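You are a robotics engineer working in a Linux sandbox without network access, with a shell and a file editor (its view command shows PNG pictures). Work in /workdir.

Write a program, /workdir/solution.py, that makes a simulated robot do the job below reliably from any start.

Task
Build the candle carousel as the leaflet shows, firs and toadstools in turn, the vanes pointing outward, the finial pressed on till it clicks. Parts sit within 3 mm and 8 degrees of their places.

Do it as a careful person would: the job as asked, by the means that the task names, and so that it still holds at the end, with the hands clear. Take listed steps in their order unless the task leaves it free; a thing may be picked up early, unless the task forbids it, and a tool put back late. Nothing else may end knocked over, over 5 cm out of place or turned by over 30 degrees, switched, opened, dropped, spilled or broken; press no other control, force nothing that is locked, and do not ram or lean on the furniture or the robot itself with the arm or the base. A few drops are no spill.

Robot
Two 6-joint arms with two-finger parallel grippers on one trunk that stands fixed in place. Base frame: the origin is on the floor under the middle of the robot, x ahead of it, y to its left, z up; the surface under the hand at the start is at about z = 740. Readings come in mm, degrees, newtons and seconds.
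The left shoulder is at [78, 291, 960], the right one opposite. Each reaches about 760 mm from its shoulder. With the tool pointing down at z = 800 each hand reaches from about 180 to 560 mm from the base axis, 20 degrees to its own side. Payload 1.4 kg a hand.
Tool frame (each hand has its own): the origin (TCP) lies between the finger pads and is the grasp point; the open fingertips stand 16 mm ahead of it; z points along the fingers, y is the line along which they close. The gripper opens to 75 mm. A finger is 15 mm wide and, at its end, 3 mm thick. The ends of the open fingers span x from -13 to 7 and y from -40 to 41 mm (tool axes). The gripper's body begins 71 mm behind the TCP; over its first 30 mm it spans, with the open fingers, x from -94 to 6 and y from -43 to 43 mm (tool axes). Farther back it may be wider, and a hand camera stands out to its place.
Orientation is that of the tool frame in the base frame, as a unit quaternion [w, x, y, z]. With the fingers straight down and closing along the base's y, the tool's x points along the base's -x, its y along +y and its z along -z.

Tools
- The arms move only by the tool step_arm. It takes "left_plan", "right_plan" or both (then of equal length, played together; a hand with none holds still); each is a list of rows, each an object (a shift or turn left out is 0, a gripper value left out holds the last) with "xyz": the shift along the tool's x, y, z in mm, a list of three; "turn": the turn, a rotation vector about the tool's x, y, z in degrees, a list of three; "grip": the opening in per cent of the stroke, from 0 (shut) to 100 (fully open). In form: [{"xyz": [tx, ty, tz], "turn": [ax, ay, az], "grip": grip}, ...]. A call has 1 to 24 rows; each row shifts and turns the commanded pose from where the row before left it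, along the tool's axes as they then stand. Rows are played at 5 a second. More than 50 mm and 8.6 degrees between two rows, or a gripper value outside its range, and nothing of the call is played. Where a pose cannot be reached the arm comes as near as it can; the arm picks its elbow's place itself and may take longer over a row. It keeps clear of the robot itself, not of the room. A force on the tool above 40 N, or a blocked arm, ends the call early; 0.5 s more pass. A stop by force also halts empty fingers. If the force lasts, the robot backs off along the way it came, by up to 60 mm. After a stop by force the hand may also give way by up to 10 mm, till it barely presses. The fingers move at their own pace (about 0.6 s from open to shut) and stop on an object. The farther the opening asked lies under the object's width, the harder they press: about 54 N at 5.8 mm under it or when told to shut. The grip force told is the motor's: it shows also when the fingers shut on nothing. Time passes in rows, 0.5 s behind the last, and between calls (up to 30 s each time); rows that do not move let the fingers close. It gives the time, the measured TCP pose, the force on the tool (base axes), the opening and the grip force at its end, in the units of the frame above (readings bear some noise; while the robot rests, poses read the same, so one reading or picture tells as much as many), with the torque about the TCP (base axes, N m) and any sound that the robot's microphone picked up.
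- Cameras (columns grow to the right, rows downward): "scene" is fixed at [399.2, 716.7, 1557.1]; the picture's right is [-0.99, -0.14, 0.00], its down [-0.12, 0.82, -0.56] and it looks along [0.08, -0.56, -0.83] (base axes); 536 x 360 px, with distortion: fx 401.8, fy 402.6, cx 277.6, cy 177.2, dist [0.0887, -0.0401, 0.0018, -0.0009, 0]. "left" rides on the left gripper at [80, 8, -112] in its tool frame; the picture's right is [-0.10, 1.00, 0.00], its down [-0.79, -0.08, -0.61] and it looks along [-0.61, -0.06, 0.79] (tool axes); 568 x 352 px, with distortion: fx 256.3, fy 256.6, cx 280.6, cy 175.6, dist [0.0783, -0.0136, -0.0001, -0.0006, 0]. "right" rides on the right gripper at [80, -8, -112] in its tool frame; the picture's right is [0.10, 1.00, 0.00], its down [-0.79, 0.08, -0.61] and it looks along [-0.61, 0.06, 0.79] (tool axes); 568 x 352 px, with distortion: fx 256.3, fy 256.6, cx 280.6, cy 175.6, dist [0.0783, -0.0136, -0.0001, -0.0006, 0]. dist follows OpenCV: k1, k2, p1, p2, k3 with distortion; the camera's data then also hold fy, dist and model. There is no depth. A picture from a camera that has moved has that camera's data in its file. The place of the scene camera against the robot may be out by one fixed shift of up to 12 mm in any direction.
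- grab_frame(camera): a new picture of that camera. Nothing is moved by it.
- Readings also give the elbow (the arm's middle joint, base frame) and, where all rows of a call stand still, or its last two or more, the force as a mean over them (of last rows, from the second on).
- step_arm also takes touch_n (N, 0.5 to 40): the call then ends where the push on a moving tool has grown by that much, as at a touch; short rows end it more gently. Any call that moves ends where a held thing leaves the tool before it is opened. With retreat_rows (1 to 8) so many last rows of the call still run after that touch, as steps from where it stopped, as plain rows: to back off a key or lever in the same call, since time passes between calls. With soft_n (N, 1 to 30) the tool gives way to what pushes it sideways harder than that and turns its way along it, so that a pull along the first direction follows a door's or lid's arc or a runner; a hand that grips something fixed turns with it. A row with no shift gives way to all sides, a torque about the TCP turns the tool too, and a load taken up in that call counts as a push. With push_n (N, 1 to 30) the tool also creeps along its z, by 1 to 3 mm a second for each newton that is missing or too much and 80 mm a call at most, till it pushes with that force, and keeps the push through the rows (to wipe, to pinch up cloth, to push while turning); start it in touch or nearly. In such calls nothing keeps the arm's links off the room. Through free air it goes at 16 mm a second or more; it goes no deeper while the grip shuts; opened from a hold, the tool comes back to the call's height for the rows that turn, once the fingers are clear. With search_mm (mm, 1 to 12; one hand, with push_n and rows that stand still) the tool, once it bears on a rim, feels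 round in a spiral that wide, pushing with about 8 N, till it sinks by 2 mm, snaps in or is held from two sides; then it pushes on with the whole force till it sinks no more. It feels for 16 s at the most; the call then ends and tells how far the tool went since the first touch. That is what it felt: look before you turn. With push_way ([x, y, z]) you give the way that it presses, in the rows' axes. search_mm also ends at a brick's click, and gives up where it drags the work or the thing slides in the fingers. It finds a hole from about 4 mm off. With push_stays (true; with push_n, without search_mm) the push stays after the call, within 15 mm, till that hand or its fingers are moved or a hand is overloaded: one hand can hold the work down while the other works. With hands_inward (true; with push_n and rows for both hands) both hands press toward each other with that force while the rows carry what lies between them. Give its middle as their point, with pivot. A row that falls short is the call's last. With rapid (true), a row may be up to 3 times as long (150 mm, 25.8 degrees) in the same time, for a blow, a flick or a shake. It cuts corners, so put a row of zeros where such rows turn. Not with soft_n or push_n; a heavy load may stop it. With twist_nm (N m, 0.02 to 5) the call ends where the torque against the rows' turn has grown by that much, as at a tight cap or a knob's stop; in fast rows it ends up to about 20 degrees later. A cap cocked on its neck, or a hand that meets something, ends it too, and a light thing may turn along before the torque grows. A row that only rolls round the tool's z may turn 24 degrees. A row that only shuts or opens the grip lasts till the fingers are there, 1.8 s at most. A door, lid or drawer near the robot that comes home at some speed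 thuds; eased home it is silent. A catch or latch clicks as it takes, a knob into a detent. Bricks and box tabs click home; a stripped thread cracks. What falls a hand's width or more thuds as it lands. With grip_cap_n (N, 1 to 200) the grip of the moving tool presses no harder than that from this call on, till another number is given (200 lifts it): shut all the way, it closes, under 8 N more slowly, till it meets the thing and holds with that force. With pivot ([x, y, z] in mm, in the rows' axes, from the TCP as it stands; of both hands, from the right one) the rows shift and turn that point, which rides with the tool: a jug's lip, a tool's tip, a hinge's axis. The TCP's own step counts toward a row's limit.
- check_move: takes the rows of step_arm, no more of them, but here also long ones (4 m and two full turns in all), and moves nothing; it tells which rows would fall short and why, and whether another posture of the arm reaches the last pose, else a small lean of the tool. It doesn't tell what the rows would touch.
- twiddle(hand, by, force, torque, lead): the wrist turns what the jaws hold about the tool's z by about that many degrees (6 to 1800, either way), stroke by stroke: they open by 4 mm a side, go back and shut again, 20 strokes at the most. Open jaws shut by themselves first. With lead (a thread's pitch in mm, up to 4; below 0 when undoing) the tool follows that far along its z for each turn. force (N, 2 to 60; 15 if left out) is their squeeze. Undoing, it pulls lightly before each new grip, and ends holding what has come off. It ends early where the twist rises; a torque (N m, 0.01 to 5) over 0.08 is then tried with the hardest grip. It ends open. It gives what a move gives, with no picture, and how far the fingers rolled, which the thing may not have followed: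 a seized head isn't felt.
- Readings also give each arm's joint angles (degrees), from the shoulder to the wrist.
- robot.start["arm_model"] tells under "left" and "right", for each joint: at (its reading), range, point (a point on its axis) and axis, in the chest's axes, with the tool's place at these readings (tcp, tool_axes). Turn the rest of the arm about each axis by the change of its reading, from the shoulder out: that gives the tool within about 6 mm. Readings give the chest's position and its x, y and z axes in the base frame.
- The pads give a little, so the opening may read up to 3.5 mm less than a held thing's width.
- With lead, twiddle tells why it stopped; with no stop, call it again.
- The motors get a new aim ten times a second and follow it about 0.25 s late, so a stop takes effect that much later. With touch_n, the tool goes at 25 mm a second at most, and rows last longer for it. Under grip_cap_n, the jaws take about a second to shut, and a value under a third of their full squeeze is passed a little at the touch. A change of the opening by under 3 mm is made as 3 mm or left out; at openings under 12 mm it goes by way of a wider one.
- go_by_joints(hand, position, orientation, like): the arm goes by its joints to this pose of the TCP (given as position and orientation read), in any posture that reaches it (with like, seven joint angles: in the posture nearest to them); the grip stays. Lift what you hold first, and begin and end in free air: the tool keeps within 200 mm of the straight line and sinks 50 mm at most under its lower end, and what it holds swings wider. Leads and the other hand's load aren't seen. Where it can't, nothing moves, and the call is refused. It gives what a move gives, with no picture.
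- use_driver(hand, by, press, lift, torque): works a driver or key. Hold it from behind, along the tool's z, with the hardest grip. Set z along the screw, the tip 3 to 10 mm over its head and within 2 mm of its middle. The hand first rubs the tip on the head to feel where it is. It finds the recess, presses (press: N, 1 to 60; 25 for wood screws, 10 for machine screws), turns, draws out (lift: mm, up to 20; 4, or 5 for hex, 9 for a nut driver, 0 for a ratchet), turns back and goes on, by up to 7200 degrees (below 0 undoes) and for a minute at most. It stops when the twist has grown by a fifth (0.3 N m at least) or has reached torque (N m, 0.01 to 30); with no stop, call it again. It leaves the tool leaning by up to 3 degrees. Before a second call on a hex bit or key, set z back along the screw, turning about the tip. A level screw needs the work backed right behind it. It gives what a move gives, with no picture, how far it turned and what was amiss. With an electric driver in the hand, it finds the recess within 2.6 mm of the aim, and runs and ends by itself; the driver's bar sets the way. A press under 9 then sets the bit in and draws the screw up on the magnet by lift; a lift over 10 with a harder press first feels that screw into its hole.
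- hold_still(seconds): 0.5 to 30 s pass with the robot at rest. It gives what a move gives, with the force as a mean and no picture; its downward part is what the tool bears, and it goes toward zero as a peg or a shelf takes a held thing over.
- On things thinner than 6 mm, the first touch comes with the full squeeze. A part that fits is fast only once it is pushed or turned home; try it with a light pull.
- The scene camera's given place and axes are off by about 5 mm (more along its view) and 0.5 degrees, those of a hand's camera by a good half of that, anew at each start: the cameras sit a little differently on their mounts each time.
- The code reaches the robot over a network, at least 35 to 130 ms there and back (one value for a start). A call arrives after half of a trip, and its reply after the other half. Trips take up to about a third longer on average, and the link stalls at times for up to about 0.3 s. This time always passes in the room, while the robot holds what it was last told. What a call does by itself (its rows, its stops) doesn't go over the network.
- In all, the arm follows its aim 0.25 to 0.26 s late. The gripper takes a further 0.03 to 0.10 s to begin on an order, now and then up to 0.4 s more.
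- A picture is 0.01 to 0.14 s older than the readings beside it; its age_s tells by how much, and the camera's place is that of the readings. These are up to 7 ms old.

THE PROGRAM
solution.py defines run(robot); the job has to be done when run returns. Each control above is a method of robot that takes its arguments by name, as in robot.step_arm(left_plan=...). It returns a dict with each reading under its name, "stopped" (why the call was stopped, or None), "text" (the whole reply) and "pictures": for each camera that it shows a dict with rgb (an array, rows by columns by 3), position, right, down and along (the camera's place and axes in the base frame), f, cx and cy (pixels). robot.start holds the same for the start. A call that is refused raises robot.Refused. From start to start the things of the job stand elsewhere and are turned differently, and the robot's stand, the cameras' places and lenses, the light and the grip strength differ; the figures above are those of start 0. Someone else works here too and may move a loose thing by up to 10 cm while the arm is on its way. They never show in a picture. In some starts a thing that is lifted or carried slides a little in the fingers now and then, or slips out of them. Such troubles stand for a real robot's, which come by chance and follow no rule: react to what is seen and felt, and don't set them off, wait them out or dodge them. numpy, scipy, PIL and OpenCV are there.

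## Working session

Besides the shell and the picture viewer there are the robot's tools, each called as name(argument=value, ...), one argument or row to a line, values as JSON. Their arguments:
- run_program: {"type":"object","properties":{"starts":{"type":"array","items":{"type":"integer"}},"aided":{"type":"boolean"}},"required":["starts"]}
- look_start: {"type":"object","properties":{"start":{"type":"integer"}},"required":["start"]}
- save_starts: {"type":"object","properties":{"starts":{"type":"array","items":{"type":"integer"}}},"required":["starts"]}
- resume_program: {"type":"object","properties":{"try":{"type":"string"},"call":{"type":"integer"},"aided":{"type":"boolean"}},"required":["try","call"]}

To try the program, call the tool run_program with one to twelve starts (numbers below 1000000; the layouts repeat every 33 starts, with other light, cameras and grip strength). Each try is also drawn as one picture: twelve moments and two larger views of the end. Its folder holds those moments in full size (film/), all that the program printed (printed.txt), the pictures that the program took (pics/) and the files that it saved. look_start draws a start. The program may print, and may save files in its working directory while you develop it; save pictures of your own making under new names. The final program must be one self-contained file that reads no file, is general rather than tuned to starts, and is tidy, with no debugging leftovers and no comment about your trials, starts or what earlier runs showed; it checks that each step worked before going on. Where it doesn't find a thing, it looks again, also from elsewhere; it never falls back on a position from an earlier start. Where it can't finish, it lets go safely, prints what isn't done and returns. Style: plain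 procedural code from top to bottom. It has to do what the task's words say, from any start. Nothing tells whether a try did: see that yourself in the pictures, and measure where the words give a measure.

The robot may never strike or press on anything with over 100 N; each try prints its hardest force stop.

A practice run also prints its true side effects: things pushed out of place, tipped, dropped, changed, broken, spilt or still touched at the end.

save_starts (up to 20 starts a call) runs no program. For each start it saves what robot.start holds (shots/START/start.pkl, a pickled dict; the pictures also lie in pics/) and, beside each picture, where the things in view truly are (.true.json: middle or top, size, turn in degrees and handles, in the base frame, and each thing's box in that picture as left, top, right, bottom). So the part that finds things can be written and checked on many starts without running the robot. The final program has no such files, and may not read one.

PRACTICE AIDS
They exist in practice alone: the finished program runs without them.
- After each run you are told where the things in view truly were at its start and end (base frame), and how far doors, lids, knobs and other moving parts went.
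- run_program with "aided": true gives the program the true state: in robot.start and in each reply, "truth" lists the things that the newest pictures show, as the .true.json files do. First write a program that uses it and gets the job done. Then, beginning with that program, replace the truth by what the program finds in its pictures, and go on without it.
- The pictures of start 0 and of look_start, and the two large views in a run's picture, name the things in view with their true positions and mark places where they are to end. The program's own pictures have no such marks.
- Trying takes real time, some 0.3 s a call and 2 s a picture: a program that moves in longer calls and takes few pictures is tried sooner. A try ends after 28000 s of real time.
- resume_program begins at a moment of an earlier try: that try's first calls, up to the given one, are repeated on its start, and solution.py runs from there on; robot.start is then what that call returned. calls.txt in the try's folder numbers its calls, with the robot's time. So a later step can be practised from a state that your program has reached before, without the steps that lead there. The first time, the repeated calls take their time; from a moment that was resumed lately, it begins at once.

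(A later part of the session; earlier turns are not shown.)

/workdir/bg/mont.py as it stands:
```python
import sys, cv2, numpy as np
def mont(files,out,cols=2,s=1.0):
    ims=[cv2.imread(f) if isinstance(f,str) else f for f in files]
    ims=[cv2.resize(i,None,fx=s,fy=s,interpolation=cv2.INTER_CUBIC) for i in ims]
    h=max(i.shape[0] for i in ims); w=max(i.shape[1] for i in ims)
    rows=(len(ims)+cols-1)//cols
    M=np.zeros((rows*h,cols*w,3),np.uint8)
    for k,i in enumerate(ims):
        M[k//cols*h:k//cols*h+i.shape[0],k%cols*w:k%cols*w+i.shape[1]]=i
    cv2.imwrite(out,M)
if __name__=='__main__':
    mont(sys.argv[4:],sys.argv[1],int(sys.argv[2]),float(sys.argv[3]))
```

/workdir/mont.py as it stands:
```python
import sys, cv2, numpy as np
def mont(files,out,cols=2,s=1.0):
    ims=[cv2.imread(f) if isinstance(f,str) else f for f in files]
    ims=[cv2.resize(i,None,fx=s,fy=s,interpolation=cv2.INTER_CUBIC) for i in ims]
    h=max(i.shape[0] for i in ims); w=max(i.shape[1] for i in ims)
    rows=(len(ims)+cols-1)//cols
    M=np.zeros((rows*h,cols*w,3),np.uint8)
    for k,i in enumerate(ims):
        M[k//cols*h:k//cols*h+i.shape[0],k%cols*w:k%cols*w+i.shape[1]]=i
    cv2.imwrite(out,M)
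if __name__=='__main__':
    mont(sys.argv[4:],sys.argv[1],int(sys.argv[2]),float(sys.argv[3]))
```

run_program(
  starts=[101,102,107,110,114,124,130],
)

```text
start 101: the program ran to its end; ended at 2124 s after 1080 calls; force stops 0; side effects: none; picture: runs/027_start101/film.png
truly, at the start (base frame, mm): spindle turntable middle [476.0, 369.0, 824.0], turned -7.0 degrees; fir figure middle [295.0, 536.0, 776.0], turned -72.0 degrees; toadstool figure middle [277.0, 463.0, 769.0], turned 26.0 degrees; fir figure middle [350.0, 458.0, 776.0], turned 134.0 degrees; turned pillar middle [424.0, 519.0, 810.0], turned -90.0 degrees; turned pillar middle [424.0, 463.0, 810.0], turned -90.0 degrees; top beam middle [264.0, 577.0, 749.0], turned -2.0 degrees; small candle middle [224.0, 241.0, 780.0], turned -90.0 degrees; small candle middle [224.0, 191.0, 780.0], turned -90.0 degrees; small candle middle [224.0, 141.0, 780.0], turned -90.0 degrees; small candle middle [224.0, 91.0, 780.0], turned -90.0 degrees; fan hub middle [227.0, 14.0, 773.0], turned -113.0 degrees; fan vane middle [324.0, -34.0, 764.0], turned -90.0 degrees; fan vane middle [390.0, -34.0, 764.0], turned -90.0 degrees; fan vane middle [456.0, -34.0, 764.0], turned -90.0 degrees; fan vane middle [310.0, -137.0, 757.0], turned -22.0 degrees
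truly, at the end (base frame, mm): spindle turntable middle [388.0, 166.0, 832.0], turned -79.0 degrees; toadstool figure middle [360.0, 184.0, 803.0], turned -4.0 degrees; fir figure middle [369.0, 138.0, 811.0], turned -33.0 degrees; toadstool figure middle [415.0, 148.0, 803.0], turned -110.0 degrees; turned pillar middle [388.0, 98.0, 814.0], turned -101.0 degrees; turned pillar middle [388.0, 234.0, 814.0], turned -130.0 degrees; top beam middle [388.0, 167.0, 866.0], turned 90.0 degrees; small candle middle [334.0, 112.0, 798.0], turned -130.0 degrees; small candle middle [334.0, 220.0, 798.0], turned -130.0 degrees; small candle middle [441.0, 220.0, 798.0], turned -60.0 degrees; small candle middle [441.0, 112.0, 798.0], turned -71.0 degrees; fan hub middle [388.0, 166.0, 911.0], turned -89.0 degrees; fan vane middle [441.0, 198.0, 911.0], turned 31.0 degrees; fan vane middle [386.0, 229.0, 911.0], turned 91.0 degrees; fan vane middle [389.0, 103.0, 911.0], turned -89.0 degrees; fan vane middle [443.0, 136.0, 911.0], turned -29.0 degrees
Setback: the left hand did not get to its goal
Setback: the left hand was stopped on its way to the finial
Setback: the left hand was stopped on its way to the finial
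Setback: the left hand did not get to its goal
Setback: the left hand was stopped on its way to the finial
Setback: the left hand was stopped on its way to the finial
Setback: the left hand did not get to its goal
Setback: the left hand did not get to its goal
Setback: the left hand did not get to its goal
Setback: the left hand was stopped on its way to the finial
Setback: the left hand did not get to its goal
Setback: the left hand did not get to its goal
The carousel is built.

start 102: the program ran to its end; ended at 3191 s after 1563 calls; force stops 0; side effects: none; picture: runs/027_start102/film.png
truly, at the start (base frame, mm): spindle turntable middle [607.0, 421.0, 815.0], turned -6.0 degrees; fir figure middle [424.0, 512.0, 779.0], turned -90.0 degrees; toadstool figure middle [475.0, 480.0, 769.0], turned 3.0 degrees; fir figure middle [305.0, 381.0, 776.0], turned -146.0 degrees; toadstool figure middle [597.0, 507.0, 769.0], turned 45.0 degrees; turned pillar middle [524.0, 519.0, 810.0], turned -90.0 degrees; turned pillar middle [524.0, 463.0, 810.0], turned -90.0 degrees; top beam middle [306.0, 493.0, 753.0], turned -33.0 degrees; small candle middle [324.0, 241.0, 780.0], turned -90.0 degrees; small candle middle [324.0, 191.0, 780.0], turned -90.0 degrees; small candle middle [324.0, 141.0, 780.0], turned -90.0 degrees; small candle middle [324.0, 91.0, 780.0], turned -90.0 degrees; fan hub middle [314.0, -11.0, 773.0], turned 35.0 degrees; fan vane middle [424.0, -34.0, 764.0], turned -90.0 degrees; fan vane middle [490.0, -34.0, 764.0], turned -90.0 degrees; fan vane middle [590.0, 19.0, 751.0], turned -38.0 degrees
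truly, at the end (base frame, mm): spindle turntable middle [487.0, 165.0, 832.0], turned 40.0 degrees; fir figure middle [520.0, 163.0, 811.0], turned -108.0 degrees; toadstool figure middle [484.0, 133.0, 803.0], turned 133.0 degrees; fir figure middle [454.0, 168.0, 811.0], turned -36.0 degrees; toadstool figure middle [490.0, 198.0, 803.0], turned -95.0 degrees; turned pillar middle [487.0, 98.0, 814.0], turned -130.0 degrees; turned pillar middle [486.0, 234.0, 814.0], turned -141.0 degrees; top beam middle [487.0, 166.0, 866.0], turned 90.0 degrees; small candle middle [541.0, 112.0, 798.0], turned -88.0 degrees; small candle middle [294.0, 461.0, 756.0], turned -39.0 degrees; small candle middle [434.0, 112.0, 798.0], turned -100.0 degrees; small candle middle [432.0, 219.0, 798.0], turned -49.0 degrees; fan hub middle [486.0, 165.0, 911.0], turned -141.0 degrees; fan vane middle [535.0, 205.0, 912.0], turned 39.0 degrees; fan vane middle [476.0, 227.0, 911.0], turned 99.0 degrees; fan vane middle [427.0, 187.0, 911.0], turned 160.0 degrees
Setback: the toadstool is not where it was
Setback: the right hand does not get round the vane
Setback: the right hand does not get round the vane
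Setback: the vane is not on its seat
Setback: the fingers did not close well on the vane
Setback: the left hand did not get to its goal
Setback: it is not to be seen how the vane sits in the hand
Setback: the vane is not where it was
Setback: the right hand cannot reach its goal
Setback: the right hand did not get the vane
Setback: the right hand did not get the vane
The carousel is built.

start 107: the program ran to its end; ended at 2632 s after 1317 calls; force stops 0; side effects: none; picture: runs/027_start107/film.png
truly, at the start (base frame, mm): spindle turntable middle [574.0, 366.0, 824.0], turned -90.0 degrees; fir figure middle [523.0, 508.0, 776.0], turned -71.0 degrees; toadstool figure middle [427.0, 420.0, 769.0], turned 156.0 degrees; fir figure middle [371.0, 385.0, 776.0], turned 172.0 degrees; toadstool figure middle [350.0, 292.0, 769.0], turned -140.0 degrees; turned pillar middle [574.0, 519.0, 810.0], turned -90.0 degrees; turned pillar middle [574.0, 463.0, 810.0], turned -90.0 degrees; top beam middle [365.0, 520.0, 753.0], turned -51.0 degrees; small candle middle [374.0, 241.0, 780.0], turned -90.0 degrees; small candle middle [374.0, 191.0, 780.0], turned -90.0 degrees; small candle middle [374.0, 141.0, 780.0], turned -90.0 degrees; small candle middle [374.0, 91.0, 780.0], turned -90.0 degrees; fan hub middle [372.0, 11.0, 773.0], turned -171.0 degrees; fan vane middle [474.0, -34.0, 764.0], turned -90.0 degrees; fan vane middle [540.0, -34.0, 764.0], turned -90.0 degrees; fan vane middle [645.0, 23.0, 751.0], turned -34.0 degrees
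truly, at the end (base frame, mm): spindle turntable middle [538.0, 166.0, 832.0], turned -121.0 degrees; fir figure middle [546.0, 134.0, 811.0], turned -52.0 degrees; toadstool figure middle [570.0, 174.0, 803.0], turned -51.0 degrees; fir figure middle [530.0, 198.0, 811.0], turned -140.0 degrees; toadstool figure middle [506.0, 158.0, 804.0], turned -126.0 degrees; turned pillar middle [537.0, 98.0, 814.0], turned -120.0 degrees; turned pillar middle [538.0, 234.0, 814.0], turned -120.0 degrees; top beam middle [538.0, 166.0, 866.0], turned -90.0 degrees; small candle middle [484.0, 221.0, 798.0], turned -98.0 degrees; small candle middle [592.0, 113.0, 798.0], turned -50.0 degrees; small candle middle [591.0, 220.0, 798.0], turned -90.0 degrees; small candle middle [484.0, 113.0, 798.0], turned -102.0 degrees; fan hub middle [539.0, 166.0, 911.0], turned -116.0 degrees; fan vane middle [574.0, 114.0, 911.0], turned -56.0 degrees; fan vane middle [601.0, 171.0, 911.0], turned 4.0 degrees; fan vane middle [504.0, 219.0, 912.0], turned 124.0 degrees
Setback: the hub is not where it was
Setback: there is no way to take a vane
Setback: there is no way to take a vane
Setback: the right hand does not get round the vane
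Setback: the right hand cannot reach its goal
Setback: the left hand does not get round the vane
Setback: there is no way to take a vane
Setback: the fingers did not close well on the vane
The carousel is built.

start 110: the program ran to its end; ended at 2263 s after 1160 calls; force stops 0; side effects: none; picture: runs/027_start110/film.png
truly, at the start (base frame, mm): spindle turntable middle [614.0, 258.0, 815.0], turned -49.0 degrees; fir figure middle [384.0, 446.0, 776.0], turned -70.0 degrees; toadstool figure middle [470.0, 326.0, 769.0], turned -179.0 degrees; fir figure middle [379.0, 299.0, 776.0], turned 129.0 degrees; toadstool figure middle [301.0, 270.0, 769.0], turned -164.0 degrees; turned pillar middle [524.0, 419.0, 810.0], turned -90.0 degrees; turned pillar middle [524.0, 363.0, 810.0], turned -90.0 degrees; top beam middle [339.0, 331.0, 753.0], turned -90.0 degrees; small candle middle [324.0, 141.0, 780.0], turned -90.0 degrees; small candle middle [324.0, 91.0, 780.0], turned -90.0 degrees; small candle middle [324.0, 41.0, 780.0], turned -90.0 degrees; small candle middle [324.0, -9.0, 780.0], turned -90.0 degrees; fan hub middle [310.0, -92.0, 773.0], turned 69.0 degrees; fan vane middle [421.0, -141.0, 755.0], turned -64.0 degrees; fan vane middle [490.0, -134.0, 764.0], turned -90.0 degrees; fan vane middle [647.0, -78.0, 750.0], turned -66.0 degrees
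truly, at the end (base frame, mm): spindle turntable middle [488.0, 66.0, 832.0], turned -63.0 degrees; fir figure middle [498.0, 97.0, 811.0], turned -72.0 degrees; toadstool figure middle [457.0, 76.0, 803.0], turned 159.0 degrees; fir figure middle [478.0, 35.0, 811.0], turned 13.0 degrees; toadstool figure middle [519.0, 55.0, 803.0], turned -139.0 degrees; turned pillar middle [487.0, -2.0, 814.0], turned -104.0 degrees; turned pillar middle [488.0, 134.0, 814.0], turned -120.0 degrees; top beam middle [487.0, 65.0, 866.0], turned -90.0 degrees; small candle middle [541.0, 120.0, 798.0], turned -90.0 degrees; small candle middle [434.0, 120.0, 798.0], turned -91.0 degrees; small candle middle [434.0, 12.0, 798.0], turned -101.0 degrees; small candle middle [542.0, 12.0, 798.0], turned -59.0 degrees; fan hub middle [488.0, 66.0, 911.0], turned 74.0 degrees; fan vane middle [532.0, 21.0, 911.0], turned -46.0 degrees; fan vane middle [471.0, 5.0, 912.0], turned -106.0 degrees; fan vane middle [444.0, 111.0, 911.0], turned 134.0 degrees
Setback: the right hand cannot reach its goal
The carousel is built.

start 114: the program ran to its end; ended at 2217 s after 1166 calls; force stops 0; side effects: none; picture: runs/027_start114/film.png
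truly, at the start (base frame, mm): spindle turntable middle [499.0, 246.0, 824.0], turned 87.0 degrees; fir figure middle [513.0, 479.0, 767.0], turned 115.0 degrees; toadstool figure middle [267.0, 391.0, 769.0], turned -174.0 degrees; fir figure middle [467.0, 517.0, 767.0], turned -64.0 degrees; toadstool figure middle [214.0, 298.0, 760.0], turned -17.0 degrees; turned pillar middle [474.0, 419.0, 810.0], turned -90.0 degrees; turned pillar middle [474.0, 363.0, 810.0], turned -90.0 degrees; top beam middle [317.0, 308.0, 753.0], turned -81.0 degrees; small candle middle [274.0, 141.0, 780.0], turned -90.0 degrees; small candle middle [274.0, 91.0, 780.0], turned -90.0 degrees; small candle middle [274.0, 41.0, 780.0], turned -90.0 degrees; small candle middle [274.0, -9.0, 780.0], turned -90.0 degrees; fan hub middle [268.0, -99.0, 773.0], turned -120.0 degrees; fan vane middle [207.0, 23.0, 755.0], turned 107.0 degrees; fan vane middle [440.0, -134.0, 764.0], turned -90.0 degrees; fan vane middle [561.0, -91.0, 751.0], turned 34.0 degrees
truly, at the end (base frame, mm): spindle turntable middle [438.0, 65.0, 832.0], turned 56.0 degrees; toadstool figure middle [432.0, 98.0, 804.0], turned 43.0 degrees; fir figure middle [406.0, 59.0, 811.0], turned -85.0 degrees; toadstool figure middle [444.0, 33.0, 803.0], turned -150.0 degrees; turned pillar middle [438.0, -2.0, 814.0], turned -111.0 degrees; turned pillar middle [438.0, 134.0, 814.0], turned -121.0 degrees; top beam middle [438.0, 65.0, 866.0], turned -90.0 degrees; small candle middle [492.0, 12.0, 798.0], turned -109.0 degrees; small candle middle [384.0, 120.0, 798.0], turned -90.0 degrees; small candle middle [384.0, 12.0, 798.0], turned -60.0 degrees; fan hub middle [439.0, 65.0, 911.0], turned -82.0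 degrees; fan vane middle [489.0, 103.0, 911.0], turned 38.0 degrees; fan vane middle [447.0, 3.0, 912.0], turned -82.0 degrees; fan vane middle [431.0, 127.0, 911.0], turned 98.0 degrees; fan vane middle [497.0, 41.0, 911.0], turned -22.0 degrees; fan vane middle [389.0, 27.0, 912.0], turned -142.0 degrees
Setback: it is not to be seen how the vane sits in the hand
Setback: the right hand does not get round the vane
The carousel is built.

start 124: the program ran to its end; ended at 2780 s after 1413 calls; force stops 1, the hardest at 40 N; side effects: none; picture: runs/027_start124/film.png
truly, at the start (base frame, mm): spindle turntable middle [576.0, 204.0, 824.0], turned -59.0 degrees; fir figure middle [392.0, 431.0, 767.0], turned 104.0 degrees; toadstool figure middle [488.0, 310.0, 769.0], turned 98.0 degrees; fir figure middle [399.0, 255.0, 776.0], turned -1.0 degrees; toadstool figure middle [282.0, 135.0, 769.0], turned 105.0 degrees; turned pillar middle [524.0, 369.0, 810.0], turned -90.0 degrees; turned pillar middle [524.0, 313.0, 810.0], turned -90.0 degrees; top beam middle [300.0, 367.0, 753.0], turned 111.0 degrees; small candle middle [324.0, 91.0, 780.0], turned -90.0 degrees; small candle middle [324.0, 41.0, 780.0], turned -90.0 degrees; small candle middle [324.0, -9.0, 780.0], turned -90.0 degrees; small candle middle [324.0, -59.0, 780.0], turned -90.0 degrees; fan hub middle [298.0, -165.0, 773.0], turned -69.0 degrees; fan vane middle [619.0, -147.0, 750.0], turned -117.0 degrees; fan vane middle [490.0, -184.0, 764.0], turned -90.0 degrees; fan vane middle [556.0, -184.0, 764.0], turned -90.0 degrees
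truly, at the end (base frame, mm): spindle turntable middle [488.0, 16.0, 832.0], turned -21.0 degrees; fir figure middle [501.0, -14.0, 811.0], turned -7.0 degrees; toadstool figure middle [458.0, 2.0, 803.0], turned 118.0 degrees; fir figure middle [474.0, 46.0, 811.0], turned 88.0 degrees; turned pillar middle [488.0, 84.0, 814.0], turned -129.0 degrees; turned pillar middle [488.0, -53.0, 814.0], turned -105.0 degrees; top beam middle [488.0, 15.0, 866.0], turned 90.0 degrees; small candle middle [541.0, 69.0, 798.0], turned -81.0 degrees; small candle middle [542.0, -38.0, 798.0], turned -111.0 degrees; small candle middle [434.0, 69.0, 798.0], turned -69.0 degrees; small candle middle [434.0, -38.0, 798.0], turned -89.0 degrees; fan hub middle [488.0, 17.0, 911.0], turned -44.0 degrees; fan vane middle [548.0, 34.0, 911.0], turned 16.0 degrees; fan vane middle [473.0, -44.0, 912.0], turned -104.0 degrees; fan vane middle [533.0, -27.0, 912.0], turned -44.0 degrees; fan vane middle [442.0, 60.0, 911.0], turned 136.0 degrees
Setback: the fingers did not close well on the fir
Setback: the left hand cannot reach its goal
Setback: the left hand does not get round the vane
Setback: the left hand does not get round the vane
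Setback: the left hand did not get the vane
Setback: the left hand did not get the vane
Setback: the left hand did not get the vane
Setback: the left hand does not get round the vane
Setback: the right hand was stopped on its way to the finial
The carousel is built.

start 130: the program ran to its end; ended at 3076 s after 1468 calls; force stops 0; side effects: none; picture: runs/027_start130/film.png
truly, at the start (base frame, mm): spindle turntable middle [658.0, 291.0, 815.0], turned -9.0 degrees; fir figure middle [402.0, 467.0, 755.0], turned 7.0 degrees; toadstool figure middle [439.0, 377.0, 769.0], turned -89.0 degrees; fir figure middle [443.0, 310.0, 776.0], turned 76.0 degrees; toadstool figure middle [339.0, 42.0, 769.0], turned 138.0 degrees; turned pillar middle [501.0, 429.0, 810.0], turned -78.0 degrees; turned pillar middle [512.0, 374.0, 810.0], turned -78.0 degrees; top beam middle [346.0, 275.0, 753.0], turned 104.0 degrees; small candle middle [363.0, 116.0, 780.0], turned -78.0 degrees; small candle middle [373.0, 67.0, 780.0], turned -78.0 degrees; small candle middle [384.0, 18.0, 780.0], turned -78.0 degrees; small candle middle [394.0, -31.0, 780.0], turned -78.0 degrees; fan hub middle [382.0, -131.0, 773.0], turned -178.0 degrees; fan vane middle [518.0, -132.0, 764.0], turned -78.0 degrees; fan vane middle [582.0, -119.0, 764.0], turned -78.0 degrees; fan vane middle [649.0, -120.0, 757.0], turned 169.0 degrees
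truly, at the end (base frame, mm): spindle turntable middle [538.0, 76.0, 832.0], turned -23.0 degrees; fir figure middle [551.0, 45.0, 811.0], turned 41.0 degrees; fir figure middle [526.0, 106.0, 811.0], turned 39.0 degrees; toadstool figure middle [508.0, 64.0, 804.0], turned 121.0 degrees; turned pillar middle [553.0, 9.0, 814.0], turned -78.0 degrees; turned pillar middle [524.0, 142.0, 814.0], turned -108.0 degrees; top beam middle [539.0, 76.0, 846.0], turned -95.0 degrees; small candle middle [580.0, 139.0, 798.0], turned -70.0 degrees; small candle middle [475.0, 117.0, 798.0], turned -91.0 degrees; small candle middle [497.0, 12.0, 798.0], turned -66.0 degrees; small candle middle [602.0, 34.0, 798.0], turned -148.0 degrees; fan hub middle [382.0, -131.0, 773.0], turned -178.0 degrees; fan vane middle [518.0, -133.0, 764.0], turned -78.0 degrees; fan vane middle [582.0, -119.0, 764.0], turned -78.0 degrees; fan vane middle [649.0, -120.0, 757.0], turned 169.0 degrees; fan vane middle [549.0, -269.0, 759.0], turned -17.0 degrees
Setback: the fingers did not close well on the fir
Setback: the beam does not come up
Setback: no beam is to be seen
Setback: no beam is to be seen
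Setback: no beam is to be seen
Setback: no beam is to be seen
Setback: the fingers did not close well on the beam
Setback: no beam is to be seen
Setback: the beam is not where it was
Setback: the beam is not where it was
Setback: the left hand cannot reach its goal
Setback: the beam is not where it was
Setback: no beam is to be seen
Setback: no beam is to be seen
Not done: these parts are not in their places: {'beam': 1, 'hub': 1, 'vane': 6, 'finial': 1}
```

```bash
cd /workdir && ls && wc -l src/*.py && cat sm.sh ll.sh pp.sh build.sh && ls runs | tail -12
```

```text
__pycache__
ba.py
ba27.pkl
bg
build.sh
cal27.pkl
cal27.py
cams10.pkl
cams27.pkl
cams27b.pkl
ck16.pkl
crop.py
cs.py
dev.py
ds
ds.py
e.py
e1.py
e2.py
e3.py
e4.py
e5.py
ex.py
exp.py
geo.json
geo0.json
harness.py
kin.py
lg.py
lib.py
ll.sh
mk.py
mont.py
o1.txt
o2.txt
old
pics
pp.sh
runs
shots
sm.sh
solution.py
src
start0
sub.py
t.py
t10.py
t11.py
t12.py
t13.py
t2.py
t3.py
t4.py
t5.py
t6.py
t7.py
t8.py
t9.py
td.py
tk.py
tp.py
tr.py
tr2.py
tv.py
tv2.py
v
vane_views.pkl
vis.py
   233 src/a_base.py
   120 src/b_models.py
   184 src/c_vision.py
   107 src/d_arm.py
   318 src/e_move.py
   226 src/f_look.py
   349 src/g_find.py
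   275 src/h_plan.py
   254 src/i_track.py
   386 src/j_steps.py
   138 src/k_run.py
  2590 total
#!/bin/bash
# ./sm.sh RUN : one summary per start of a batch
for d in /workdir/runs/$1_start*; do echo "== $(basename $d) $(grep -- ' -- ' $d/log.txt | tail -1) $(grep END $d/log.txt)"; grep -E "SETBACK|CRASH|Error|STOP| turn |survey" $d/log.txt | cut -c1-${W:-130} | head -${N:-14}; done
#!/bin/bash
# ./ll.sh START [from_call [to_call]] : the newest log of a start without the quiet lines
d=$(ls -d /workdir/runs/*_start$1 | tail -1); grep -v '^\.' $d/log.txt | awk -v a=${2:-0} -v b=${3:-99999} '{n=$1+0} ($1 !~ /^[0-9]+$/) || (n>=a && n<=b)' | cut -c1-${W:-200}
#!/bin/bash
# ./pp.sh START pattern... : montage of debug pictures
d=$(ls -d /workdir/runs/*_start$1 | tail -1); shift; f=""; for p in "$@"; do f="$f $(ls $d/dbg*$p*.png)"; done; echo $f | sed "s#$d/##g"; python3 /workdir/mont.py /workdir/v/a.png 1 ${SC:-0.8} $f
#!/bin/bash
cat /workdir/src/[a-z]_*.py > /workdir/lib.py
026_start110
026_start117
026_start124
026_start130
026_start99
027_start101
027_start102
027_start107
027_start110
027_start114
027_start124
027_start130
```

```bash
cd /workdir && cat src/j_steps.py src/k_run.py
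```

```text
# ---------------------------------------------------------------- taking, passing and setting the parts

def reach_for(job, hand, part, grasp, measure):
    """Brings the open fingers round a part from just before it, and again while they end too far off.

    A first run ends short of the part, to learn how far the arm falls off its aim.
    """
    aim_off, blocked = np.zeros(6), 0
    for short, gain in ((24, 0.8), (0, 0.9), (0, 0.7), (0, 0.6), (0, 0)):
        goal = world(part) @ grasp @ at(0, 0, -short)
        path = run_up(hand, goal, (short / 2 - 33) * goal[:3, 2], 3) + aim_off
        if not (follow(job, hand, path[:1], 12) and play(job, hand, path)):
            raise Setback(f'the {hand.name} hand was stopped on its way to the {part.kind}')
        measure()
        goal = world(part) @ grasp @ at(0, 0, -short)
        miss = apply(inv(goal), tool_pose(hand)[:3, 3])
        DEBUG('reach', miss, quiet=True)  #DEV
        blocked += not short and miss[2] < -6
        if not short and (abs(miss) < (1.6, 2.2, 1.8)).all() or blocked > 1:
            break
        held_back = 0 if short else min(miss[2] + 3, 0)
        aim_off += gain * np.nan_to_num(joints_for(hand, goal @ at(0, 0, held_back)) - hand.q)
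    DEBUG('reached', part.kind, gain, miss)  #DEV
    if norm(miss) > 5:
        back_off(job, hand)
        raise Setback(f'the {hand.name} hand does not get round the {part.kind}')


def back_off(job, hand):
    for distance in (BACK_OFF, 30, 18):
        if glide(job, hand, tool_pose(hand) @ at(0, 0, -distance), 5):
            return


def close_on(job, hand, part, grasp, width):
    """Shuts the fingers on a part, which then rides with the hand."""
    set_grip(job, hand, 0)
    pose = inv(tool_pose(hand)) @ world(part)
    part.T, part.parent = frame(-Y * apply(pose @ grasp, (0, 0, 0))) @ pose, hand.tool
    hand.held, hand.width = part, width


def open_and_leave(job, hand, width):
    """Opens the fingers a little and draws them back."""
    set_grip(job, hand, width + RELEASE)
    back_off(job, hand)


def draw_up(job, hand, height):
    """Lifts the held part, with a tremble that frees a peg from its hole. Lets go of one that stays stuck."""
    part, start = hand.held, tool_pose(hand)
    for tremble in (2.5, 4, 4):
        for share in (1, 0.8, 0.65):
            if glide(job, hand, at(0, 0, share * height + start[2, 3] - tool_pose(hand)[2, 3]) @ tool_pose(hand), 2.5, tremble):
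                break
        view = look(job, hand)
        DEBUG('lift', height, tool_pose(hand)[:3, 3] - start[:3, 3], hand.force, quiet=tool_pose(hand)[2, 3] - start[2, 3] > height - 8)  #DEV
        if tool_pose(hand)[2, 3] - start[2, 3] > max(0.6 * height, height - 14):
            return view
        play(job, hand, [hand.q])
    forget(job, part)
    open_and_leave(job, hand, hand.width + 3)
    raise Setback(f'the {part.kind} does not come up')


def roomiest_gap(job, hand, tool, width):
    """The opening that keeps the fingers the farthest from a part and from all else on their way in."""
    around, tools = surroundings(job, hand, partner=()), tool @ frame(np.outer((0, 12, 24, 36), -UP))

    def merit(gap):
        points, needs = gripper_points(gap)
        points = apply(tools, points)
        return 4 * room(around, points, needs, 4).min() + around[0].tree.query(points[:, needs < 5])[0].min() - gap / 50

    return max(np.minimum(width + OPENING + np.arange(0, 21, 4), 75), key=merit)


def take(job, pick):
    hand, part = pick.hand, pick.part

    def measure(doubt=0.5, widths=(3, 1.5)):
        view = look(job, hand)
        lines = fit_together(job, [view], [], [loose(part, spread(doubt, 2 * doubt), part.shape.middle)], widths)
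        return view, agreement(lines)

    rest(job, other(job, hand))
    set_grip(job, hand, roomiest_gap(job, hand, world(part) @ pick.T, pick.width))
    travel(job, hand, joints_for(hand, world(part) @ pick.T @ at(0, 0, -BACK_OFF)))
    before = part.T  #DEV
    view, (match, count) = measure(1.2, (7, 5, 3, 1.5))
    DEBUG('before', part.kind, round(match, 2), count, view.found, offset(before, part.T, part.shape.middle))  #DEV
    if match < 0.33 and count > 15:
        PICTURE('gone', [view], apply(part.T, part.shape.middle), [part])  #DEV
        forget(job, part)
    notice_moves(job, view)
    if part not in job.parts:
        raise Setback(f'the {part.kind} is not where it was')
    reach_for(job, hand, part, pick.T, measure)
    close_on(job, hand, part, pick.T, pick.width)
    if hand.gap < EMPTY or pick.number is not None and hand.gap + SQUEEZE < pick.width - 1.6:
        DEBUG('gap', hand.gap, pick.width)  #DEV
        forget(job, part)
        open_and_leave(job, hand, pick.width + 3)
        raise Setback(f'the fingers did not close well on the {part.kind}')
    middle = apply(world(part), part.shape.middle)
    view = draw_up(job, hand, 178 - middle[2] if part.kind in ('beam', 'hub') and norm(middle[:2]) < 12 else 35)
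    check_hold(job, hand, [view])
    PICTURE('took', [view], apply(world(part), part.shape.middle), [part], 90)  #DEV


def hand_over(job, giver, swap):
    taker, part = other(job, giver), giver.held
    rest(job, taker)
    set_grip(job, taker, swap.width + OPENING)
    travel(job, giver, joints_for(giver, swap.tool))
    travel(job, taker, joints_for(taker, world(part) @ swap.T @ at(0, 0, -BACK_OFF)))
    meet_views(job, giver, both_views(job))
    reach_for(job, taker, part, swap.T, lambda: meet_views(job, giver, both_views(job)))
    PICTURE('swap', both_views(job), apply(world(part), part.shape.middle), [part], 70)  #DEV
    set_grip(job, taker, 0)
    if abs(taker.gap + 1 - swap.width) > 4:
        open_and_leave(job, taker, swap.width + 4)
        raise Setback(f'the {taker.name} hand did not get the {part.kind}')
    close_on(job, taker, part, swap.T, swap.width)
    giver.held = None
    open_and_leave(job, giver, giver.width + 3)
    meet_views(job, taker, both_views(job))
    rest(job, giver)
    taker.fix = np.eye(4)


def lay_down(job, hand):
    """Puts the held part on a free bit of the mat, as nearly at rest as the hand can."""
    rest(job, other(job, hand))
    part, around = hand.held, surroundings(job, hand)
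    tools = frame(RANDOM.uniform((-190, -380, 0), (90, 380, 0), (3000, 3))) @ pointing(*RANDOM.uniform((-120, -15), (120, 40), (3000, 2)).T)
    tools[:, 2, 3] += 2 - ground_gap(part.shape, tools @ part.T)
    middles = apply(tools @ part.T, part.shape.middle)
    usable = around[0].tree.query(middles)[0] > min(part.shape.radius, 35) + 20
    costs = middles[:, 2] + np.where(usable, 0, np.inf)
    best = np.argsort(costs)[:150]
    for lift in (0, 6, 15):
        costs[best] = pose_costs(hand, at(0, 0, lift) @ tools[best, None], np.full(len(best), hand.width + RELEASE), around,
                                 40, 0, load_points(hand))[:, 0] + 4 * middles[best, 2]
        if np.isfinite(costs[best]).any():
            tool = at(0, 0, lift) @ tools[best[costs[best].argmin()]]
            travel(job, hand, joints_for(hand, at(0, 0, 40) @ tool))
            look(job, hand)
            glide(job, hand, tool, 4)
            forget(job, part)
            open_and_leave(job, hand, hand.width + 3)
            return
    raise Setback(f'there is no room to lay the {part.kind} down')


def height_over(goal, part):
    return world(part)[2, 3] - world(goal)[2, 3]


def observe(job, hand, goal, depth, guides, anew=False):
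    """Brings the other camera to watch a goal, and finds the held part and the guides in both cameras' views."""
    mouth = world(goal)[:3, 3] + (depth + 8) * UP
    view = watch(job, other(job, hand), mouth, height_over(goal, hand.held) + 3, anew)
    views = [look(job, hand), view]
    check_hold(job, hand, views)
    follow_wheels(job, views, guides)
    check_hold(job, hand, views, guides)
    PICTURE('over', views, mouth, [hand.held, *guides])  #DEV


def line_up(job, hand, goal, height, guides, tremble):
    """Brings the held part to a height right over its goal: it comes down again and again, aiming off by its last miss."""
    part = hand.held
    mouths = block((-68, 0, 68), 0, 0) if part.kind == 'beam' else np.zeros((1, 3))

    def wanted(rise):
        poses = world(goal) @ SYMMETRY[part.kind]
        return at(0, 0, rise) @ poses[norm(turn_vector(poses @ inv(world(part)))).argmin()] @ inv(part.T)

    path, blocked = run_up(hand, wanted(height + 3), 9 * UP, tremble), 0
    log = []  #DEV
    for gain in (1, 0.8, 0.5, 0.4, 0.35, 0.3, 0.3):
        if not (follow(job, hand, path[:1], 12) if norm(path[0] - hand.aim) > 4 else True) or not play(job, hand, path):
            raise Setback(f'the {part.kind} was stopped over its place')
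        check_hold(job, hand, both_views(job), guides, (0.7, 1))
        miss = apply(world(part), mouths) - apply(wanted(height) @ part.T, mouths)
        log.append(miss[len(miss) // 2].round(1))  #DEV
        aside, above = norm(miss[:, :2]).max(), miss[:, 2].mean()
        if aside < 0.8 and above < 2.5 or aside < 2.5 and above < -5.5:
            break
        blocked = blocked + 1 if above > 6 else 0
        if blocked > 1 and gain < 0.6:
            DEBUG('line_up', *log, hand.aim - hand.q, hand.force)  #DEV
            raise Setback(f'something is in the way of the {part.kind}')
        path += gain * np.nan_to_num(joints_for(hand, wanted(height)) - hand.q)
    DEBUG('line_up', *log)  #DEV


def enter(job, hand, goal, depth, guides, tremble=4.2):
    """Gets the held part's peg into its hole, or its hole onto its peg, which it meets so far above its goal."""
    part = hand.held
    for anew in (False, True, False, True):
        line_up(job, hand, goal, depth + 2, guides, tremble)
        for push, rows, wiggle in ((height_over(goal, part) - depth + 5, 2, 0), (1, 4, 2.5)):
            sink(job, hand, push, rows, wiggle)
            check_hold(job, hand, both_views(job), guides, (0.7, 1))
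            DEBUG('entry', offset(world(goal), world(part))[:3] - depth * UP, hand.force)  #DEV
            if height_over(goal, part) < depth - 1.8:
                return
        glide(job, hand, at(0, 0, 10) @ tool_pose(hand))
        if anew:
            observe(job, hand, goal, depth, guides, anew)
        else:
            follow_wheels(job, both_views(job), guides)
    raise Setback(f'the {part.kind} does not go into its place')


def thread_beam(job, hand, pose, guides):
    """Lowers the beam over the spindle's tip to just above the pillars. Returns its goal on their pins."""
    turntable, pillars = seated(job, 'turntable')[0], seated(job, 'pillar')
    enter(job, hand, node(frame(apply(turntable.T, 150 * UP) * (1, 1, 0)) @ pose), SEATS['beam'].depth, guides)
    goal = node(frame(np.mean([apply(pillar.T, 118 * UP) for pillar in pillars], 0) * (1, 1, 0)) @ pose)
    glide(job, hand, at(0, 0, 24) @ goal.T @ inv(hand.held.T), 4)
    return goal


def push_home(job, hand, goal, depth, guides):
    """Pushes the held part down, ever harder, until the pictures show it home or the finial has clicked."""
    part = hand.held
    sink(job, hand, height_over(goal, part) + 2, 8, 1.8)
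    easy = hand.aim
    for force in PUSHES[part.kind]:
        press(job, hand, easy, force)
        if part.kind == 'finial' and job.clicked:
            DEBUG('clicked', force)  #DEV
            return
        check_hold(job, hand, both_views(job), guides, (0.7, 1))
        DEBUG('pushed', force, offset(world(goal), world(part)), hand.force, job.clicked, hand.q.round())  #DEV
        height, aside = height_over(goal, part), norm(offset(world(goal), world(part))[:2])
        if part.kind != 'finial' and height < 1.3 and aside < 8:
            return
        if aside > 8 or aside > 3 and height > depth / 2:
            break
    if aside > 8 or height > 3.5 or part.kind == 'finial':
        raise Setback(f'the {part.kind} does not go home')


def is_home(part):
    """Whether a seated part is on its seat."""
    pose = inv(part.seat.T) @ part.T
    turned = norm(turn_vector(pose)) if part.kind in ('vane', 'beam') else angle(pose[:3, 2], UP)
    return norm(apply(pose, SEATS[part.kind].depth * UP / 2) - SEATS[part.kind].depth * UP / 2) < 2.5 and turned < 7.5


def unseat(job, part):
    for rider in riders(job, part):
        forget(job, rider)
    part.T, part.parent, part.seat, part.steady = world(part), None, None, False


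def sitting_match(job, part, views):
    """Fits a part, from its seat on, to the views. Returns how well it then matches them."""
    guides, part.T = [part.parent] if part.parent else [], part.seat.T.copy()
    follow_wheels(job, views, [part, *guides])
    others = [body for body in with_riders(job, guides) if body is not part]
    match, count = agreement(fit_together(job, views, others, [loose(part, spread(1.5, 3))], (5, 3, 2, 1.2)), part)
    DEBUG('left', part.kind, round(match, 2), count, offset(part.seat.T, part.T), [offset(np.eye(4), g.T) for g in guides])  #DEV
    PICTURE('left', views[:2], apply(world(part), SEATS[part.kind].depth * UP), [part, *guides])  #DEV
    return match if count > 15 else SEEN


def examine(job, part):
    """Checks that a part which was let go sits on its seat, in doubt from other sides too. If not, it counts as loose."""
    match = sitting_match(job, part, both_views(job))
    if part.kind == 'finial' and job.clicked:
        return
    if match < SEEN or not is_home(part):
        match = sitting_match(job, part, look_round(job, world(part)[:3, 3]))
    if match < SEEN - 0.06:
        forget(job, part)
        raise Setback(f'the {part.kind} is not on its seat')
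    if not is_home(part):
        unseat(job, part)
        raise Setback(f'the {part.kind} does not sit right')
    part.steady = part.kind in ('pillar', 'candle', 'beam')


def set_on(job, hand, seating):
    """Sets the held part on a seat, with the other hand's camera watching, and lets go of it."""
    part, seat = hand.held, seating.seat
    guides = seated(job, *GUIDES.get(part.kind, []))
    set_world(seat, seating.T)
    rest(job, other(job, hand))
    above = joints_for(hand, frame(np.outer(seat.depth + np.array([22, 18, 14]), UP)) @ seating.T @ inv(part.T))
    travel(job, hand, above[np.minimum(joint_room(above), 0).argmax()])
    observe(job, hand, seat, seat.depth, guides)
    if plan_seating(job, hand, [seat], 1.8).cost == np.inf or norm(offset(seating.T, world(seat))[:3]) > 12:
        raise Setback(f'the {part.kind} has slid, or its seat has turned away')
    goal, depth = seat, seat.depth
    job.clicked &= part.kind != 'finial'
    try:
        if part.kind == 'beam':
            goal, depth = thread_beam(job, hand, seating.T, guides), 12.1
        elif part.kind == 'hub':
            goal = node(frame(apply(guides[0].T, 150 * UP) * (1, 1, 0)) @ seating.T)
        enter(job, hand, goal, depth, guides, 3 if part.kind == 'beam' else 4.2)
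        push_home(job, hand, goal, depth, guides)
    except Setback:
        job.unsure = True
        if hand.held and height_over(seat, part) < seat.depth + 8:
            draw_up(job, hand, seat.depth + 18 - height_over(seat, part))
        raise
    play(job, hand, [hand.q])
    hand.held, part.T, part.parent, part.seat = None, seat.T.copy(), seat.parent, seat
    open_and_leave(job, hand, hand.width)
    examine(job, part)


def review(job):
    """Looks at the carousel from several sides, and gives up the parts that are plainly no longer on it."""
    job.unsure, views = False, look_round(job, 150 * UP)
    if len(views) < 2:
        return
    follow_wheels(job, views, seated(job, *WHEELS))
    for part in seated(job, *SEATS):
        pose = part.T
        lines = fit([(view, part) for view in views], [swaying(part)], scene(job))[0]
        match, count = agreement(sorted(lines, key=lambda line: line.match.mean())[len(lines) // 3:])
        REVIEW.append(f'{part.kind[:3]} {match:.2f}/{count}' + ('' if is_home(part) else ' ASKEW'))  #DEV
        part.T = pose
        if part in job.parts and count > 40 and match < 0.28:
            forget(job, part)
    DEBUG('review', len(views), *[REVIEW.pop(0) for _ in REVIEW[:]])  #DEV
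    PICTURE('review', views, 100 * UP, seated(job, *SEATS), 120)  #DEV
    find_seated(job, views)


def turn_wheel(job, wheel, degrees):
    """Turns the turntable or the hub by its axle."""
    grasps, strokes = AXLES[wheel.kind], []
    path = wheel.T @ spin(np.linspace(0, degrees, 5))
    for hand in [hand for hand in job.hands if not hand.held]:
        tools = path[:, None, None] @ ROUND @ grasps.T[:, None]
        q = joints_for(hand, tools)
        usable = (joint_room(q).min(0) > 3) & (abs(np.diff(q, axis=0)).max((0, 3)) < 40)
        tools[0][~usable] = np.nan
        costs = pose_costs(hand, tools[0], grasps.width + OPENING, surroundings(job, hand, [wheel], partner=()), 0)
        fixed = surroundings(job, hand, with_riders(job, [wheel]), partner=())
        for k, j in zip(*np.nonzero(np.isfinite(costs))):
            leaving = joints_for(hand, tools[-1, k, j] @ at(0, 0, -BACK_OFF))
            if joint_room(leaving) > 0:
                spare = room(fixed, *body_points(hand, np.r_[q[1:, k, j], [leaving]], grasps.width[k] + OPENING, None, 3))
                cost = costs[k, j] + grasps.cost[k] + tightness(spare.min()) + strain(hand, q[-1, k, j])
                strokes.append(Bag(cost=cost, hand=hand, T=ROUND[j] @ grasps.T[k], width=grasps.width[k]))
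    stroke = min(strokes, key=lambda stroke: stroke.cost, default=None)
    if stroke is None or stroke.cost == np.inf:
        raise Setback(f'there is no way to turn the {wheel.kind}')
    hand, axle = stroke.hand, node(frame(wheel.T[:3, 3]) @ tilt(wheel.T[:3, 2], UP) @ frame(R=wheel.T[:3, :3]), kind=wheel.kind)
    DEBUG('turn', wheel.kind, degrees, hand.name, round(stroke.cost), stroke.T[:3, 3], angle(stroke.T[:3, 2], -UP))  #DEV
    rest(job, other(job, hand))
    set_grip(job, hand, stroke.width + OPENING)
    travel(job, hand, joints_for(hand, axle.T @ stroke.T @ at(0, 0, -BACK_OFF)))
    look(job, hand)
    reach_for(job, hand, axle, stroke.T, lambda: look(job, hand))
    set_grip(job, hand, 0)
    grip = inv(axle.T) @ tool_pose(hand)
    rows = joints_for(hand, axle.T @ spin(np.linspace(0, degrees, int(abs(degrees) / 3) + 2)[1:]) @ grip)
    play(job, hand, shaken(rows, 1, 1) + hand.aim - hand.q)
    wheel.T = wheel.T @ spin(turn_vector(inv(axle.T) @ tool_pose(hand) @ inv(grip))[2])
    play(job, hand, [hand.q])
    open_and_leave(job, hand, stroke.width + 3)
    inspect_wheel(job, hand, wheel)


def inspect_wheel(job, hand, wheel):
    """Finds how a wheel stands, from above."""
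    target = apply(wheel.T, MARKS[wheel.kind].point)
    poses = view_poses(hand, target, 220, 300)
    cost = angle(poses.ways, -UP) + 0.2 * poses.distance + 20 * poses.across
    view = go_and_look(job, hand, poses, cost, target + ring(30, 6, 8), with_riders(job, [wheel]))
    if view is not None:
        find_spin(job, [view], wheel)
        fit_together(job, [view], with_riders(job, [wheel]))
        PICTURE('wheel', [view], target, with_riders(job, [wheel]), 90)  #DEV


# ---------------------------------------------------------------- the job

STEPS = [('turntable',), ('fir', 'toadstool'), ('pillar',), ('candle',), ('beam',), ('hub',), ('vane',), ('finial',)]
PATIENCE = 12
ASIDE = np.array([40.0, -25, 5, 75, 0, 0])


def still_due(job, kinds):
    return [kind for kind in kinds if len(seated(job, kind)) < COUNTS[kind]]


def turn_toward_robot(job, seats):
    """Turns a wheel so that one of its seats comes nearer to the robot. Returns whether there was need to."""
    degrees = min([(340 - np.degrees(np.arctan2(*world(seat)[1::-1, 3]))) % 360 - 180 for seat in seats], key=abs)
    if abs(degrees) > 15:
        turn_wheel(job, seats[0].parent, np.clip(degrees, -60, 60))
    return abs(degrees) > 15


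def fetch(job, kinds):
    """Takes the part that is the easiest to set, or first turns its wheel if its seats are hard to get at.

    Parts that lie on the carousel go first, and so do vanes close to it, before the fan hangs over them.
    """
    close = [part for part in lying(job, *kinds) if norm(world(part)[:2, 3]) < 90
             or part.kind == 'vane' and norm(apply(part.T, part.shape.middle)) < 205]
    close = [part for part in close if part.kind == close[0].kind]
    pick = close and plan_pick(job, close, next_seats(job, close[0].kind))
    if not pick or pick.onward == np.inf:
        picks = [plan_pick(job, lying(job, kind), next_seats(job, kind)) for kind in kinds if lying(job, kind)]
        pick = min(filter(None, picks), key=pick_cost, default=None)
    if pick is None:
        forget(job, RANDOM.choice(lying(job, *kinds)))
        raise Setback(f'there is no way to take a {kinds[0]}')
    DEBUG('fetch', pick.part.kind, pick.hand.name, round(pick.effort), np.round(pick.onward), pick.number, describe(pick), apply(pick.part.T, pick.part.shape.middle).round(), round(angle(pick.part.T[:3, 2], UP)), round(roomiest_gap(job, pick.hand, pick.part.T @ pick.T, pick.width) - pick.width))  #DEV
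    on_wheel = pick.part.kind in ('fir', 'toadstool', 'vane')
    if not (on_wheel and pick.onward > TOO_DEAR and turn_toward_robot(job, free_seats(job, pick.part.kind))):
        take(job, pick)


def deliver(job, hand):
    """Sets the held part, or first passes it to the other hand, or lays it down to take it anew."""
    part = hand.held
    if check_hold(job, hand, [look(job, hand)]) < 0.33:
        lay_down(job, hand)
        raise Setback(f'it is not to be seen how the {part.kind} sits in the hand')
    if part.kind == 'finial' and not part.hole_seen:
        find_hole(job, hand)
        if not part.hole_seen:
            lay_down(job, hand)
            raise Setback('the hole of the finial is hidden')
    seats = next_seats(job, part.kind)
    seating = plan_seating(job, hand, seats)
    turning = plan_turn(job, hand, seats) if seats[0].parent and seating.cost > TURN_COST + 8 else seating
    least = min(seating.cost, turning.cost, 3 * TOO_DEAR)
    swap = plan_swap(job, hand, seats, least) if least > SWAP_COST + 10 else None
    DEBUG('deliver', part.kind, hand.name, round(seating.cost, 1), round(turning.cost, 1), swap and (round(swap.cost), describe(swap)))  #DEV
    if swap:
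        hand_over(job, hand, swap)
    elif turning.cost < seating.cost:
        turn_wheel(job, seats[0].parent, np.clip(turning.degrees, -60, 60))
    elif seating.cost < np.inf:
        set_on(job, hand, seating)
        if part.kind in WHEELS:
            rest(job, other(job, hand))
            inspect_wheel(job, hand, part)
        job.unsure |= part.kind == 'finial'
    else:
        lay_down(job, hand)
        raise Setback(f'the {part.kind} cannot be set from this grasp')


def advance(job, kinds):
    """Does the next thing toward setting the parts of the kinds."""
    holders = [hand for hand in job.hands if hand.held]
    job.last_seen = job.last_seen if any(missing(job, kind) for kind in COUNTS) else None
    if job.unsure:
        review(job)
    elif holders and job.last_seen is None:
        deliver(job, holders[0])
    elif not lying(job, *kinds) or job.last_seen is not None:
        thorough = job.last_seen is None
        search(job)
        for hand in job.hands:
            hand.meetings = meeting_tools(job, hand)
        if thorough and not lying(job, *kinds):
            raise Setback(f'no {kinds[0]} is to be seen')
    else:
        fetch(job, kinds)


def build(job):
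    """Works through the leaflet's steps until all are done, or until one has failed too often."""
    setbacks = dict.fromkeys(STEPS, 0)
    for _ in range(200):
        step = next((step for step in STEPS if still_due(job, step)), STEPS[-1])
        if not (still_due(job, step) or job.unsure) or setbacks[step] > PATIENCE:
            return
        CHECKPOINT(job)  #DEV
        try:
            advance(job, still_due(job, step))
        except (Setback, job.robot.Refused) as trouble:
            print('Setback:', trouble)
            DEBUG('SETBACK', trouble)  #DEV
            setbacks[step] += 1
            for hand in job.hands:
                if norm(hand.aim - REST * (hand.side, 1, 1, 1, 1, 1)) > 1:
                    hand.shunned.append(hand.q)


def finish(job):
    """Lets go of what is held, takes the hands clear and tells what is left undone."""
    for hand in job.hands:
        try:
            if hand.held:
                lay_down(job, hand)
            travel(job, hand, ASIDE * (hand.side, 1, 1, 1, 1, 1))
        except (Setback, job.robot.Refused) as trouble:
            print('Setback:', trouble)
    undone = {kind: COUNTS[kind] - len(seated(job, kind)) for kind in still_due(job, COUNTS)}
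    if undone:
        print(f'Not done: these parts are not in their places: {undone}')
    else:
        print('The carousel is built.' if job.clicked else 'Not done: the finial is on, but was not heard to click.')


def run(robot):
    job = new_job(robot)
    for hand in job.hands:
        follow(job, hand, [REST * (hand.side, 1, 1, 1, 1, 1)])
    build(job)
    finish(job)


REVIEW = []  #DEV
DEBUG = FOUND = PICTURE = CHECKPOINT = odd = describe = lambda *a, **k: None  #DEV
```

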